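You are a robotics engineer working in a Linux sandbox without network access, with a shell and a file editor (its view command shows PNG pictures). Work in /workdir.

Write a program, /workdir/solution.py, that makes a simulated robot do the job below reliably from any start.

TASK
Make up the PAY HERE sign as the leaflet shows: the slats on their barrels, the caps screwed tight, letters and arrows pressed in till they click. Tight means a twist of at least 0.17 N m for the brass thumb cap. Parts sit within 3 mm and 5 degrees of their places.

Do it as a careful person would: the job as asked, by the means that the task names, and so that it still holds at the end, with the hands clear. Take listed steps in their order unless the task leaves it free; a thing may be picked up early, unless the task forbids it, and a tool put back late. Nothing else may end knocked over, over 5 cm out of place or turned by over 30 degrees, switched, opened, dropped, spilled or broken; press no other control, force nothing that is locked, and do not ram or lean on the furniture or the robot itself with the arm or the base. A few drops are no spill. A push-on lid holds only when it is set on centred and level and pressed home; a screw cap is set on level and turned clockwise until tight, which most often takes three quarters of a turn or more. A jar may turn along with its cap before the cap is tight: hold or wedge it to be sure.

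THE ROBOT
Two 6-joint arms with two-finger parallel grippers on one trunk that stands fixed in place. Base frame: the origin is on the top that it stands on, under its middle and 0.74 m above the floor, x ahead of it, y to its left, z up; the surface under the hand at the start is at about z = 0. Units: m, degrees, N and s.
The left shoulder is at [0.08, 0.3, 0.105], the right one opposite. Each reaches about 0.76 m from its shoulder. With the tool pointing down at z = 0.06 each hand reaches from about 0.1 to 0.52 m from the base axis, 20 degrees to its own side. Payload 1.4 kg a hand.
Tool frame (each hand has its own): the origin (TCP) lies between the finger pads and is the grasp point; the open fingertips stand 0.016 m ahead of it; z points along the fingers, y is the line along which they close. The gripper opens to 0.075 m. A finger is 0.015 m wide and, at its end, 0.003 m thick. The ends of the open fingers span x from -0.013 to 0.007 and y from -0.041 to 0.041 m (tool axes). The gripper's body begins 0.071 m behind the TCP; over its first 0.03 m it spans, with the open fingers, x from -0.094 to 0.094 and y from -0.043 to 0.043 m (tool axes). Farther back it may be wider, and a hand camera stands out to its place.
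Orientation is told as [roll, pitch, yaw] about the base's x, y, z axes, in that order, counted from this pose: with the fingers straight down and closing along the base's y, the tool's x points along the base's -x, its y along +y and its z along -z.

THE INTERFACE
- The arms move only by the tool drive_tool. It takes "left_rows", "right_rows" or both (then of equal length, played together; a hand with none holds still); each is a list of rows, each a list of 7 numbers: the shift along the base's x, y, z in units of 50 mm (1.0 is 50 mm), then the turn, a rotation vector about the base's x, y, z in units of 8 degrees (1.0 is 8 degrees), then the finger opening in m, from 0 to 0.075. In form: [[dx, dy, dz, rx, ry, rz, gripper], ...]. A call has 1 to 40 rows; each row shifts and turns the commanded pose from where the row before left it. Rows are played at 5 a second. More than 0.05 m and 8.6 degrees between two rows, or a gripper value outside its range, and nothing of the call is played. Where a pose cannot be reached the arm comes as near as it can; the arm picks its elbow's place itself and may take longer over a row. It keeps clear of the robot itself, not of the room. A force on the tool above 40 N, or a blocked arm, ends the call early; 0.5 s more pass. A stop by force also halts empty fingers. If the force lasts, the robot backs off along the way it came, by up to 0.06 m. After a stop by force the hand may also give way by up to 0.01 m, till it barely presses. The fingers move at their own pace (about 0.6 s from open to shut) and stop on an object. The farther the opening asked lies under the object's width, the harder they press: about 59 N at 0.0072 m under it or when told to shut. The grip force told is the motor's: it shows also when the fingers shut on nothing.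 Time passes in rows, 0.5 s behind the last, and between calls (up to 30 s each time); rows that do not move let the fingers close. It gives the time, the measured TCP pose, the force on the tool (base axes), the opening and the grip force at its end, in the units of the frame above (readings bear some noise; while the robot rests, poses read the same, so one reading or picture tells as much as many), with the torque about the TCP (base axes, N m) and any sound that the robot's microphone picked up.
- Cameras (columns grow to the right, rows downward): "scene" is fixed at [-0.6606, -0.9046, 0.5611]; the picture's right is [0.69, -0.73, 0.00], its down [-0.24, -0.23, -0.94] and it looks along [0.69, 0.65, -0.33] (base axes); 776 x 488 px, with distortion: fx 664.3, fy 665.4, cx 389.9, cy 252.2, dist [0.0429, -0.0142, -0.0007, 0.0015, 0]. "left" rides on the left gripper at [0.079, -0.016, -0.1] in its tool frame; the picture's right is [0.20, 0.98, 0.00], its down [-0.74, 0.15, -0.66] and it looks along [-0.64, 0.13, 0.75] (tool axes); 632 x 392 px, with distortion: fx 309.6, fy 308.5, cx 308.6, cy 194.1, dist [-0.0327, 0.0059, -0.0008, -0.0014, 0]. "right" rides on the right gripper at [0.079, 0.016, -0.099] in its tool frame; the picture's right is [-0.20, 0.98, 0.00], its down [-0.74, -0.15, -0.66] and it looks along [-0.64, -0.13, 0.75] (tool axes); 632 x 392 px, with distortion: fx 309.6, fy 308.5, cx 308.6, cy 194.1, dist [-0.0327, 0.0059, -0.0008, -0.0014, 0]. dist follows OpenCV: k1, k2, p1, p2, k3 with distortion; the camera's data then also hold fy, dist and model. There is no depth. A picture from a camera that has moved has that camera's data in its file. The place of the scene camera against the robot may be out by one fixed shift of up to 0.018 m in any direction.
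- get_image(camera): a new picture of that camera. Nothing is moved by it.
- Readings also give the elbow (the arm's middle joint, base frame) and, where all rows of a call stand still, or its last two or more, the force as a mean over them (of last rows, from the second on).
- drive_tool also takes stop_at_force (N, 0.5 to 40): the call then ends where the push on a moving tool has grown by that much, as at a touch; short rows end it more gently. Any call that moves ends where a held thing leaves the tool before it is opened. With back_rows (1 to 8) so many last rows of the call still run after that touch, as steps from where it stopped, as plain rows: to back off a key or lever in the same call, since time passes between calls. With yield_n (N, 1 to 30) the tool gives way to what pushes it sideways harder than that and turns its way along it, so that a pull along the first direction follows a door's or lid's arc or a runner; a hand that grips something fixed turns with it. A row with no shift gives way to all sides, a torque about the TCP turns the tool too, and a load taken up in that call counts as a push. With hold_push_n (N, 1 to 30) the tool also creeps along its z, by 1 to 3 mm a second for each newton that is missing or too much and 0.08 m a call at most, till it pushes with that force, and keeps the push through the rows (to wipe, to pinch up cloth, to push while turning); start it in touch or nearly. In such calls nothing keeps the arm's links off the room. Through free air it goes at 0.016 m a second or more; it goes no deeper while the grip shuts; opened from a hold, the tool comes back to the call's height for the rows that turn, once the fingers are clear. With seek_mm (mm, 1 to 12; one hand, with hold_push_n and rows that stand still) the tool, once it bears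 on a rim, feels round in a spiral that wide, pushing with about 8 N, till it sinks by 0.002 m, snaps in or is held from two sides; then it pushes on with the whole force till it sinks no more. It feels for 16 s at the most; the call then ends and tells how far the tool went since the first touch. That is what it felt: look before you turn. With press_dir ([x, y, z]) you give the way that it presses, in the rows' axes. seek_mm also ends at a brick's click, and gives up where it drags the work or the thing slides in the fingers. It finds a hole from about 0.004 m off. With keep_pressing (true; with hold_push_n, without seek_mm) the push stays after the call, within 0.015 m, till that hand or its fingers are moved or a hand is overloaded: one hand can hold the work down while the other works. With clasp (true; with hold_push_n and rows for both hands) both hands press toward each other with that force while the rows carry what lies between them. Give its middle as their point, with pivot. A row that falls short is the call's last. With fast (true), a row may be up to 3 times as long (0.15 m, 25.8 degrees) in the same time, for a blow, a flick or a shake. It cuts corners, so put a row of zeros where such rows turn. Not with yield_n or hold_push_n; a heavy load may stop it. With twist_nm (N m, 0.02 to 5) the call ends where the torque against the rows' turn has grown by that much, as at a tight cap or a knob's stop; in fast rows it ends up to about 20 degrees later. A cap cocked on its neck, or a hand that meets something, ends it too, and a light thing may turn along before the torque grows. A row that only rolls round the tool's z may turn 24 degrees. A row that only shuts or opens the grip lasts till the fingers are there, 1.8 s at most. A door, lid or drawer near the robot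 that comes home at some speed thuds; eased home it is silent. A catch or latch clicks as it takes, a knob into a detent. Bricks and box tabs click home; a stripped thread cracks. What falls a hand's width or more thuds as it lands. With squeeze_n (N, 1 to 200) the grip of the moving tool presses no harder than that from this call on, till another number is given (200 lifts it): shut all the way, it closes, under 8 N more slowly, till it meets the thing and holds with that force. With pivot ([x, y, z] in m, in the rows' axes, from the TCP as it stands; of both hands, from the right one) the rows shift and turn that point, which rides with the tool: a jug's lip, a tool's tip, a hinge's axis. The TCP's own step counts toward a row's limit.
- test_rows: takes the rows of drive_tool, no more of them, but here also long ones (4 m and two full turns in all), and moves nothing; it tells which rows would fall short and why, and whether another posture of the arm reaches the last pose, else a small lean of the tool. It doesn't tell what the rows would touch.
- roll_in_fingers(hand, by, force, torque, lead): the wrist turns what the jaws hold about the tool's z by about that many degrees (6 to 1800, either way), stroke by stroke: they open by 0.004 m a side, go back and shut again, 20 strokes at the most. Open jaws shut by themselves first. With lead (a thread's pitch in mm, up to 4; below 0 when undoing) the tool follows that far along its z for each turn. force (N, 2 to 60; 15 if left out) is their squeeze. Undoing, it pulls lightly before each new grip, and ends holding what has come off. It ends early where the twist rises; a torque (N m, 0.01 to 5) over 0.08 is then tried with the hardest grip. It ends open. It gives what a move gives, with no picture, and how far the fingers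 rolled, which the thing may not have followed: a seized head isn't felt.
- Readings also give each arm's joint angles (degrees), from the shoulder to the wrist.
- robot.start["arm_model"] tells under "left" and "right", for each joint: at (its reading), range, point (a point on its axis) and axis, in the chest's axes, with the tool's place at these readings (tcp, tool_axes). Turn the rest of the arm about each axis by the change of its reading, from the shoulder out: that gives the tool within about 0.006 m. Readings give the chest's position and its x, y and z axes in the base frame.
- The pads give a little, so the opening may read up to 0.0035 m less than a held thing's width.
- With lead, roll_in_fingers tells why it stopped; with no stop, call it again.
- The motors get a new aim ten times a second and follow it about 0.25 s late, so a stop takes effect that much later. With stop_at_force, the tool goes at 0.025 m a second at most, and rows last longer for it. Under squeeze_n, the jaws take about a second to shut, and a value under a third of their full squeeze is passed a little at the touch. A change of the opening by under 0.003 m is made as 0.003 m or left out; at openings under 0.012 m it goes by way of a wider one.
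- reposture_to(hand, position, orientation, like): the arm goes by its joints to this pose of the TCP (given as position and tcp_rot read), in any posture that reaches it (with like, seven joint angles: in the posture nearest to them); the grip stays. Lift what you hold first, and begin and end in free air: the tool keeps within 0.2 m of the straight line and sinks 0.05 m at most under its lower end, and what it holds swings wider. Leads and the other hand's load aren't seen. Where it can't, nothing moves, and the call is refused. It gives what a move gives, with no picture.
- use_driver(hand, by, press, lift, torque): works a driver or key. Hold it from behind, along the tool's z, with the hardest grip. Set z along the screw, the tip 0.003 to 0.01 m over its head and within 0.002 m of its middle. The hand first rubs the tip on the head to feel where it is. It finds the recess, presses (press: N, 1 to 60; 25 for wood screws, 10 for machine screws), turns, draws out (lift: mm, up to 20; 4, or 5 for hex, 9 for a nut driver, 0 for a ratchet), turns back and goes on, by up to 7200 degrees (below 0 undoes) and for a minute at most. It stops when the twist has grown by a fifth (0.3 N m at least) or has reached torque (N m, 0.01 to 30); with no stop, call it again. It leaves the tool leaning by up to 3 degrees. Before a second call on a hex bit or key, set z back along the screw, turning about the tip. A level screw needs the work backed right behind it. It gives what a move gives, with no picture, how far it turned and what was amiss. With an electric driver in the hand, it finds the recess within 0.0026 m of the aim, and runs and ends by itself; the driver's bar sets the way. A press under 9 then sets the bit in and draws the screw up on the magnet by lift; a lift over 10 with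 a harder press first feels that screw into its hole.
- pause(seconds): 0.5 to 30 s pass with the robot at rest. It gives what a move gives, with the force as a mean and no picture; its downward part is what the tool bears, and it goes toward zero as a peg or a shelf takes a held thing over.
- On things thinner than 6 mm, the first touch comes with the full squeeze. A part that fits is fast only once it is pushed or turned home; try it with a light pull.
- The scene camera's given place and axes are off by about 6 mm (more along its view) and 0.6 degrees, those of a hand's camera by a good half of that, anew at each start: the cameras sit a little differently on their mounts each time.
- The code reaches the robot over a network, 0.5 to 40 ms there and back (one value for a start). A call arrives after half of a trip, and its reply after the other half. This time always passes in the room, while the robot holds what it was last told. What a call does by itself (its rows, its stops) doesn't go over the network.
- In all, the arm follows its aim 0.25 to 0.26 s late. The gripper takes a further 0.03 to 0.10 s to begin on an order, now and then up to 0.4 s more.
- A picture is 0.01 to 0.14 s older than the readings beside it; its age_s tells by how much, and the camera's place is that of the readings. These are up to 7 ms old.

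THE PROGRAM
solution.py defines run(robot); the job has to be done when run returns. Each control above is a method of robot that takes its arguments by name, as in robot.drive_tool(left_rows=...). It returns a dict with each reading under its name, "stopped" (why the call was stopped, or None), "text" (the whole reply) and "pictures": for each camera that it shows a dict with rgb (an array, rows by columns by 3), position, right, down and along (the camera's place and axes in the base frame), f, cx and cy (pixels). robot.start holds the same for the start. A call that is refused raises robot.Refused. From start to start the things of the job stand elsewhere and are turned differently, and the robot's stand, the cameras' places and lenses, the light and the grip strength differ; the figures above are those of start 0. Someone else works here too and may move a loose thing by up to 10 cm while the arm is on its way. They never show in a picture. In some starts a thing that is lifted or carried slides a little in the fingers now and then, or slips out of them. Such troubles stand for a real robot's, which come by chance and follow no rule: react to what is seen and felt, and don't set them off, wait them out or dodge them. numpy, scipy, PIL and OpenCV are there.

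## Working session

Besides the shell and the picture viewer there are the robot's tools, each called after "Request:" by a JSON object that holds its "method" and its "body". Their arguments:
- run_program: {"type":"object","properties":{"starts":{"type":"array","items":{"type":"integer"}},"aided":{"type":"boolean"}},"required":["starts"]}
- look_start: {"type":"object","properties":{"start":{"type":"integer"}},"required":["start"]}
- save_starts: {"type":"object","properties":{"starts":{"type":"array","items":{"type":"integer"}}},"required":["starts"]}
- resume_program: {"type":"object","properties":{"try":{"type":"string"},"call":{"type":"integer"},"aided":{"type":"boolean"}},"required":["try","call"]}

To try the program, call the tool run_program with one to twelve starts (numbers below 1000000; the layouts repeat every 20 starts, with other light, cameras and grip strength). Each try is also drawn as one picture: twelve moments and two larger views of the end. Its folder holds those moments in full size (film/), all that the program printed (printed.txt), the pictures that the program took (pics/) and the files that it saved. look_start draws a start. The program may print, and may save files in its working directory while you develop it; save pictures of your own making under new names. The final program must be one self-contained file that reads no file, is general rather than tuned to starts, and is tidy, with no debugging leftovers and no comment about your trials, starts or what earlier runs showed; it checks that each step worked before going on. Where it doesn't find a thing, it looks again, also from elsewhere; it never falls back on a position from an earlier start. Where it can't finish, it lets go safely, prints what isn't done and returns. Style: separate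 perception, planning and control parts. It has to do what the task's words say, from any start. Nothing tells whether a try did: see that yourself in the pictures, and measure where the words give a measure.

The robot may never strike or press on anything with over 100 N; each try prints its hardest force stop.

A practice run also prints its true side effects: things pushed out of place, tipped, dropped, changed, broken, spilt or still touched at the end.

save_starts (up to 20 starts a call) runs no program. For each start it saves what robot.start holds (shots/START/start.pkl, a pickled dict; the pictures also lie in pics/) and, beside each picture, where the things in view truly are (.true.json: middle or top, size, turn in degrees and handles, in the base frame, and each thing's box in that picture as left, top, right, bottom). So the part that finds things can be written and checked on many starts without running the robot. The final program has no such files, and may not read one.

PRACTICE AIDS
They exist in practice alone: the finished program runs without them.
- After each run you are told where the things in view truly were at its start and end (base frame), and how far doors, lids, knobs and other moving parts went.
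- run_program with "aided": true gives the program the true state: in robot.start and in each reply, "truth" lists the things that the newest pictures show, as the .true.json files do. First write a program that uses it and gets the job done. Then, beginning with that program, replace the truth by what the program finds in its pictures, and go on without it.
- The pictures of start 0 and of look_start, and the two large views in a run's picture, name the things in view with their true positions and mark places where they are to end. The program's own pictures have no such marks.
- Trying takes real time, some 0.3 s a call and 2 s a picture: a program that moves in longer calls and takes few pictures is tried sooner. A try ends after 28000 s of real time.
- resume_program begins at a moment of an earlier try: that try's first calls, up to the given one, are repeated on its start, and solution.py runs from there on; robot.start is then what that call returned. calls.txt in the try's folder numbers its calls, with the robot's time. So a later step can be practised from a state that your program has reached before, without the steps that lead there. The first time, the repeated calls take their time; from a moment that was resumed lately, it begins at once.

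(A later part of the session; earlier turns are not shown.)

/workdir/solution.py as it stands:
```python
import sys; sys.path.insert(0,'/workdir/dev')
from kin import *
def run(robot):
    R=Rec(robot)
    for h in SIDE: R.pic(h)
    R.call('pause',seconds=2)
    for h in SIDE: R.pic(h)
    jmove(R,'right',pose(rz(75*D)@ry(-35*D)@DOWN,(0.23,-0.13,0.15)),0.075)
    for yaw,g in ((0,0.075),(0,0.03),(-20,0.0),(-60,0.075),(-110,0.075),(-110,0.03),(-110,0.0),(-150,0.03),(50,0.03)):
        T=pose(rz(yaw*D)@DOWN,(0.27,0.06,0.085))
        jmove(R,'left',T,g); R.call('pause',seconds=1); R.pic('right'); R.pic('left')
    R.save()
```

View /workdir/tmp/a.png

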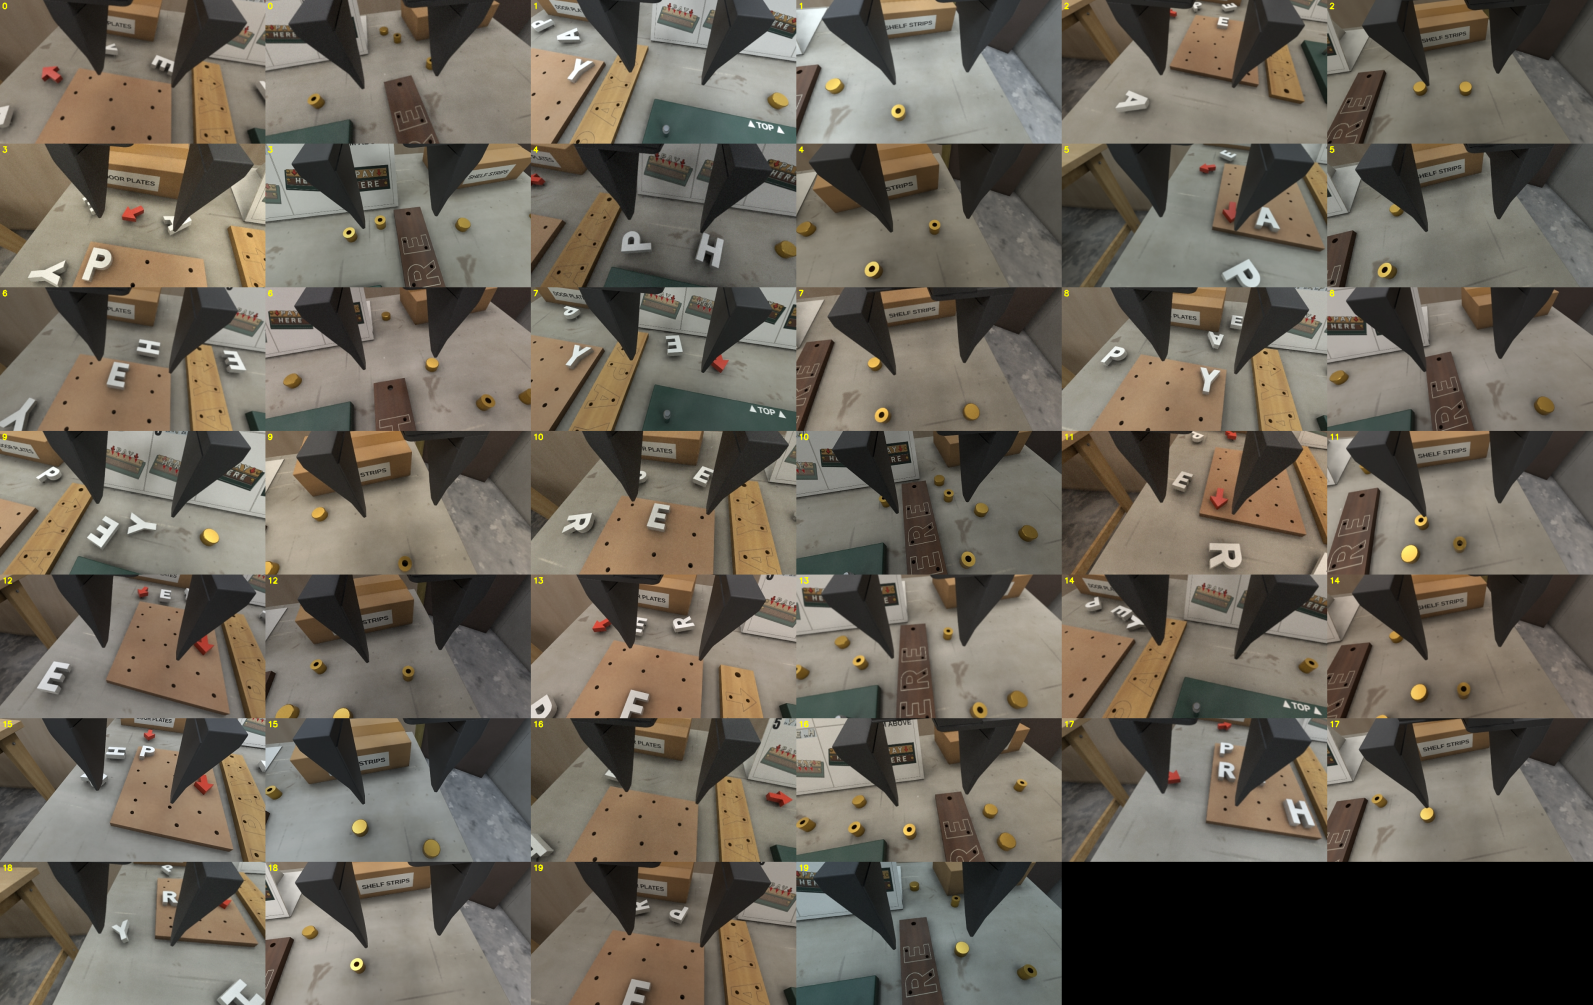

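```bash
cd /workdir && ls -la . src dev
```

```text
.:
total 52
drwxr-xr-x  9 agent agent 4096 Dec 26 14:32 .
drwxr-xr-x 22 root  root  4096 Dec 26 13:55 ..
-rw-r--r--  1 agent agent  243 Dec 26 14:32 build.py
drwxr-xr-x  3 agent agent 4096 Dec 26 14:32 dev
drwxr-xr-x  2 agent agent 4096 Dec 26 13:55 pics
drwxr-xr-x 12 agent agent 4096 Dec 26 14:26 runs
drwxr-xr-x 22 agent agent 4096 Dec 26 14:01 shots
-rw-r--r--  1 agent agent  525 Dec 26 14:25 solution.py
drwxr-xr-x  2 agent agent 4096 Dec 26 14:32 src
drwxr-xr-x  3 agent agent 4096 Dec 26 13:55 start0
drwxr-xr-x  2 agent agent 4096 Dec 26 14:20 tmp
-rw-r--r--  1 agent agent  633 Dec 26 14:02 tools_montage.py

dev:
total 72
drwxr-xr-x 3 agent agent  4096 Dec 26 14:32 .
drwxr-xr-x 9 agent agent  4096 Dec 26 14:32 ..
drwxr-xr-x 2 agent agent  4096 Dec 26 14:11 __pycache__
-rw-r--r-- 1 agent agent  4643 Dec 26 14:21 ba.py
-rw-r--r-- 1 agent agent  3783 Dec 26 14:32 fingerfit.py
-rw-r--r-- 1 agent agent  4624 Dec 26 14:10 kin.py
-rw-r--r-- 1 agent agent  1786 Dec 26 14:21 ortho.py
-rw-r--r-- 1 agent agent  3580 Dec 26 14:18 sfm.py
-rw-r--r-- 1 agent agent   569 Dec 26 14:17 show.py
-rw-r--r-- 1 agent agent 25621 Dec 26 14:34 sol.py

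src:
total 40
drwxr-xr-x 2 agent agent  4096 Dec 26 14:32 .
drwxr-xr-x 9 agent agent  4096 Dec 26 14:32 ..
-rw-r--r-- 1 agent agent  2946 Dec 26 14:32 10_geometry.py
-rw-r--r-- 1 agent agent  4306 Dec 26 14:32 20_parts.py
-rw-r--r-- 1 agent agent  2885 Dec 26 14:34 30_arm.py
-rw-r--r-- 1 agent agent 15484 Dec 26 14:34 40_tracking.py
```

```bash
cd /workdir && cat build.py && cat src/10_geometry.py src/20_parts.py src/30_arm.py
```

```text
import glob,sys
src=''.join(open(f).read() for f in sorted(glob.glob('/workdir/src/[0-9]*.py')))
open('/workdir/dev/sol.py','w').write(src)
if len(sys.argv)>1 and sys.argv[1]=='final': open('/workdir/solution.py','w').write(src.rstrip()+'\n')
import itertools
from dataclasses import dataclass, field

import cv2
import numpy as np
from scipy.spatial.transform import Rotation

# =====================================================================
# Geometry
# =====================================================================

MM = 0.001
DEG = np.pi / 180
DOWN = np.diag([-1.0, 1.0, -1.0])   # tool axes with the fingers straight down


def rx(a):
    c, s = np.cos(a), np.sin(a)
    return np.array([[1, 0, 0], [0, c, -s], [0, s, c]])


def ry(a):
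    c, s = np.cos(a), np.sin(a)
    return np.array([[c, 0, s], [0, 1, 0], [-s, 0, c]])


def rz(a):
    c, s = np.cos(a), np.sin(a)
    return np.array([[c, -s, 0], [s, c, 0], [0, 0, 1]])


def pose(rotation=None, position=(0, 0, 0)):
    T = np.eye(4)
    if rotation is not None:
        T[:3, :3] = rotation
    T[:3, 3] = position
    return T


def flat(x, y, z, yaw=0.0):
    return pose(rz(yaw), (x, y, z))


def inv(T):
    return pose(T[:3, :3].T, -T[:3, :3].T @ T[:3, 3])


def apply(T, points):
    return np.asarray(points) @ T[:3, :3].T + T[:3, 3]


def moved(T, shift):
    return pose(T[:3, :3], T[:3, 3] + shift)


def raised(T, height):
    return moved(T, (0, 0, height))


def turn(vector):
    return cv2.Rodrigues(np.asarray(vector, float))[0]


def turn_vector(rotation):
    return Rotation.from_matrix(rotation).as_rotvec()


def step(v):
    """The pose change for a 6-vector of shift and rotation."""
    return pose(turn(v[3:]), v[:3])


def difference(A, B):
    """The 6-vector that leads from pose A to pose B, in A's axes."""
    T = inv(A) @ B
    return np.r_[T[:3, 3], turn_vector(T[:3, :3])]


def blend(A, B, share):
    return A @ step(difference(A, B) * share)


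def skew(v):
    return np.array([[0, -v[2], v[1]], [v[2], 0, -v[0]], [-v[1], v[0], 0]])


def adjoint(T):
    """Carries a small pose change from T's own axes to those T is given in."""
    A = np.zeros((6, 6))
    A[:3, :3] = A[3:, 3:] = T[:3, :3]
    A[:3, 3:] = skew(T[:3, 3]) @ T[:3, :3]
    return A


def norm(v):
    return np.linalg.norm(v, axis=-1)


def wrap(angle):
    return (angle + np.pi) % (2 * np.pi) - np.pi


def yaw_of(T):
    return np.arctan2(T[1, 0] - T[0, 1], T[0, 0] + T[1, 1])


def tilt_of(T):
    return np.arccos(np.clip(T[2, 2], -1, 1))


def gap(A, B):
    """The level distance between two poses."""
    return float(np.hypot(*(A[:2, 3] - B[:2, 3])))


def spread(shift, height, tilt, yaw):
    """Standard deviations of a pose, from millimetres and degrees."""
    return np.array([shift * MM, shift * MM, height * MM, tilt * DEG, tilt * DEG, yaw * DEG])


def circle(radius, count, centre=(0, 0)):
    a = np.arange(count) * 2 * np.pi / count
    return np.c_[np.cos(a), np.sin(a)] * radius + centre


def rectangle(length, width):
    return np.array([(-1, -1), (1, -1), (1, 1), (-1, 1)]) * (length / 2, width / 2)


def at_height(points, z):
    return np.c_[points, np.full(len(points), z)]


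# =====================================================================
# The parts and the plan of the sign (the leaflet)
#
# Every part has its origin in the middle of its top face, with x to the
# right and y to the top of the finished sign.
# =====================================================================

PLATE_SIZE = (0.330, 0.168, 0.018)
SLAT_SIZE = (0.300, 0.056, 0.012)
STUD_X, STUD_Y, STUD_LENGTH, STUD_RADIUS = 0.136, 0.038, 0.040, 0.0038
BARREL_RADIUS, BARREL_HEIGHT, BORE_RADIUS = 0.010, 0.020, 0.0044
CAP_RADIUS, CAP_HEIGHT = 0.0125, 0.0145
LETTER_BODY, PEG_LENGTH, PEG_HOLE_RADIUS, END_HOLE_RADIUS = 0.012, 0.008, 0.0026, 0.0046
PEGBOARD_HEIGHT = 0.012
LETTER_PITCH = 0.048
ROWS = {"oak": ("arrow", "P", "A", "Y", "arrow"), "walnut": ("H", "E", "R", "E")}
ROW_Y = {"oak": STUD_Y, "walnut": -STUD_Y}
STUDS = [(x, y) for y in (STUD_Y, -STUD_Y) for x in (-STUD_X, STUD_X)]

# Outlines in mm, anticlockwise round the material; then the two pegs.
OUTLINES = {
    "arrow": [[(0, -22), (17.1, -1.4), (6.2, -1.4), (6.2, 22), (-6.2, 22), (-6.2, -1.4), (-17.1, -1.4)]],
    "P": [[(-16, -22), (-5.6, -22), (-5.6, -5.3), (2, -5.3), (7.3, -4.4), (11.9, -1.6), (15, 3), (16, 8.4),
           (15, 13.7), (11.9, 18.3), (7.3, 21.1), (2, 22), (-16, 22)],
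          [(-5.6, 3.7), (-5.6, 13), (2, 13), (5.3, 11.7), (6.6, 8.4), (5.3, 5), (2, 3.7)]],
    "A": [[(-19.2, -22), (-8.4, -22), (-6, -13.3), (6, -13.3), (8.4, -22), (19.2, -22), (5.8, 22), (-5.8, 22)],
          [(-3.5, -5.3), (0, 6.1), (3.5, -5.3)]],
    "Y": [[(-5.15, -22), (5.15, -22), (5.15, -3.1), (18.55, 22), (7.4, 22), (0, 8.9), (-7.4, 22), (-18.55, 22),
           (-5.15, -3.1)]],
    "H": [[(-16.3, -22), (-5.9, -22), (-5.9, -4.5), (5.9, -4.5), (5.9, -22), (16.3, -22), (16.3, 22), (5.9, 22),
           (5.9, 4.5), (-5.9, 4.5), (-5.9, 22), (-16.3, 22)]],
    "E": [[(-14.4, -22), (14.4, -22), (14.4, -13), (-4, -13), (-4, -4.5), (11.4, -4.5), (11.4, 4.5), (-4, 4.5),
           (-4, 13), (14.4, 13), (14.4, 22), (-14.4, 22)]],
    "R": [[(-16.8, -22), (-6.4, -22), (-6.4, -5), (-2.6, -5), (5.4, -22), (16.8, -22), (7.7, -3.3), (11.6, -0.8),
           (14.4, 3.3), (15.4, 8.5), (14.4, 13.7), (11.3, 18.3), (6.7, 21.1), (1.4, 22), (-16.8, 22)],
          [(-6.4, 4), (-6.4, 13), (1.4, 13), (4.7, 11.7), (6, 8.5), (4.7, 5.3), (1.4, 4)]],
}
PEGS = {
    "arrow": [(0, 15), (0, -10)], "P": [(1.2, 17.5), (-10.8, -16)], "A": [(0, 14), (12, -16)],
    "Y": [(9.5, 16), (0, -16)], "H": [(-11, 15), (11, -15)], "E": [(6.8, 17.5), (-9.2, -16)],
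    "R": [(-11.6, 16), (8.5, -16.2)],
}
OUTLINES = {kind: [np.array(ring) * MM for ring in rings] for kind, rings in OUTLINES.items()}
PEGS = {kind: np.array(pegs) * MM for kind, pegs in PEGS.items()}
LETTERS = tuple(OUTLINES)
BRASS = ("barrel", "cap")
SLATS = tuple(ROWS)
LEAN = {"A": 15 * DEG, "Y": 16 * DEG}   # these two tip over their pegs on a bare top
HEIGHT = {"plate": PLATE_SIZE[2], "barrel": BARREL_HEIGHT, "cap": CAP_HEIGHT,
          **dict.fromkeys(SLATS, SLAT_SIZE[2]), **dict.fromkeys(LETTERS, LETTER_BODY + PEG_LENGTH)}
NEEDED = {"barrel": 4, "cap": 4, "oak": 1, "walnut": 1,
          **{kind: sum(row.count(kind) for row in ROWS.values()) for kind in LETTERS}}


def letter_x(slat, index):
    return (index - (len(ROWS[slat]) - 1) / 2) * LETTER_PITCH


def peg_holes(slat):
    return np.vstack([PEGS[kind] + (letter_x(slat, i), 0) for i, kind in enumerate(ROWS[slat])])


def footprint(kind):
    if kind in LETTERS:
        return OUTLINES[kind][0]
    if kind in BRASS:
        return circle(BARREL_RADIUS if kind == "barrel" else CAP_RADIUS, 16)
    return rectangle(*(PLATE_SIZE if kind == "plate" else SLAT_SIZE)[:2])


def corners(kind):
    """Points whose hull holds the part's body."""
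    depth = LETTER_BODY if kind in LETTERS else HEIGHT[kind]
    return np.vstack([at_height(footprint(kind), 0), at_height(footprint(kind), -depth)])


def resting(kind, x, y, yaw, floor=0.0):
    """The pose in which a part comes to rest on a level top."""
    T = flat(x, y, floor + HEIGHT[kind], yaw)
    if kind not in LEAN:
        return T
    high, low = at_height(PEGS[kind], -HEIGHT[kind])
    axis = (low - high) / norm(low - high)
    hinge = pose(None, high + np.cross(axis, (0, 0, 1)) * 0.002)
    return T @ hinge @ pose(turn(axis * LEAN[kind])) @ inv(hinge)


# =====================================================================
# The robot's model
# =====================================================================

SIDE = {"left": 1, "right": -1}
HANDS = tuple(SIDE)
OTHER = {"left": "right", "right": "left"}
BASE = {hand: np.array([0.06, 0.3 * side, 0.105]) for hand, side in SIDE.items()}
SHOULDER_OUT, UPPER_ARM, FOREARM, WRIST_LINK, ELBOW_BEND = 0.02, 0.26403, 0.25225, 0.074, 13.76 * DEG
TOOL = pose(np.array([[0, 0, 1], [0, 1, 0], [-1, 0, 0]]), (0.1663, 0, -0.044))
JOINT_AXIS = (2, 1, 1, 1, 2, 0)
JOINT_LOW = np.array([-145, -88, 12, -88, -88, -118]) * DEG
JOINT_HIGH = np.array([145, 118, 175, 88, 88, 118]) * DEG
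MAX_OPENING = 0.075
FINGERTIP = 0.016
CAMERA_MOUNT = {
    hand: pose(Rotation.from_matrix(np.array([[0.2030 * s, 0.9792, 0], [-0.7387, 0.1531 * s, -0.6564],
                                              [-0.6427, 0.1333 * s, 0.7544]]).T).as_matrix(),
               (0.079, -0.0164 * s, -0.099))
    for hand, s in SIDE.items()}

# The edges of the finger on the +y side, from its tip up, with y counted from its pad.
FINGER_OUTER = np.array([(6.5, 2.0, 15.8), (7.4, 6.45, -13.0), (7.9, 22.4, -52.6), (7.9, 23.5, -66)]) * MM
FINGER_FRONT = np.array([(5.2, -0.3, 15.1), (4.4, 0.1, -5.6), (5.1, 3.3, -62.1)]) * MM
FINGER_BACK = np.array([(-5.6, 0, 15.7), (-16.5, -0.2, 3.0), (-63.5, 2.7, -50.6)]) * MM


def joint_frames(hand, q):
    """The frames of the six joints and, last, the tool's."""
    links = (pose(rz(q[0]), BASE[hand]), pose(ry(q[1] - np.pi / 2), (SHOULDER_OUT, 0, 0)),
             pose(ry(q[2] - ELBOW_BEND), (UPPER_ARM, 0, 0)), pose(ry(q[3] + ELBOW_BEND), (FOREARM, 0, 0)),
             pose(rz(q[4]), (WRIST_LINK, 0, 0)), pose(rx(q[5])), TOOL)
    return list(itertools.accumulate(links, np.matmul))


def forward(hand, q):
    return joint_frames(hand, q)[-1]


def inverse(hand, T):
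    """The joint angles for a tool pose, or None beyond the arm's length."""
    flange = T @ inv(TOOL)
    wrist = flange[:3, 3] - BASE[hand]
    swing = np.arctan2(wrist[1], wrist[0])
    R = rz(-swing) @ flange[:3, :3]
    sway, pitch = np.arcsin(np.clip(R[1, 0], -1, 1)), np.arctan2(-R[2, 0], R[0, 0])
    rest = rz(-sway) @ ry(-pitch) @ R
    r = np.hypot(wrist[0], wrist[1]) - SHOULDER_OUT - WRIST_LINK * np.cos(pitch)
    z = wrist[2] + WRIST_LINK * np.sin(pitch)
    cosine = (r * r + z * z - UPPER_ARM ** 2 - FOREARM ** 2) / (2 * UPPER_ARM * FOREARM)
    if abs(cosine) > 1:
        return None
    elbow = np.arccos(cosine)
    rise = np.arctan2(z, r) + np.arctan2(FOREARM * np.sin(elbow), UPPER_ARM + FOREARM * cosine)
    return np.array([swing, np.pi / 2 - rise, elbow + ELBOW_BEND, pitch + rise - elbow - ELBOW_BEND, sway,
                     np.arctan2(rest[2, 1], rest[1, 1])])


def finger_points(points, side, opening):
    return (np.asarray(points) + (0, opening / 2, 0)) * (1, side, 1)
```

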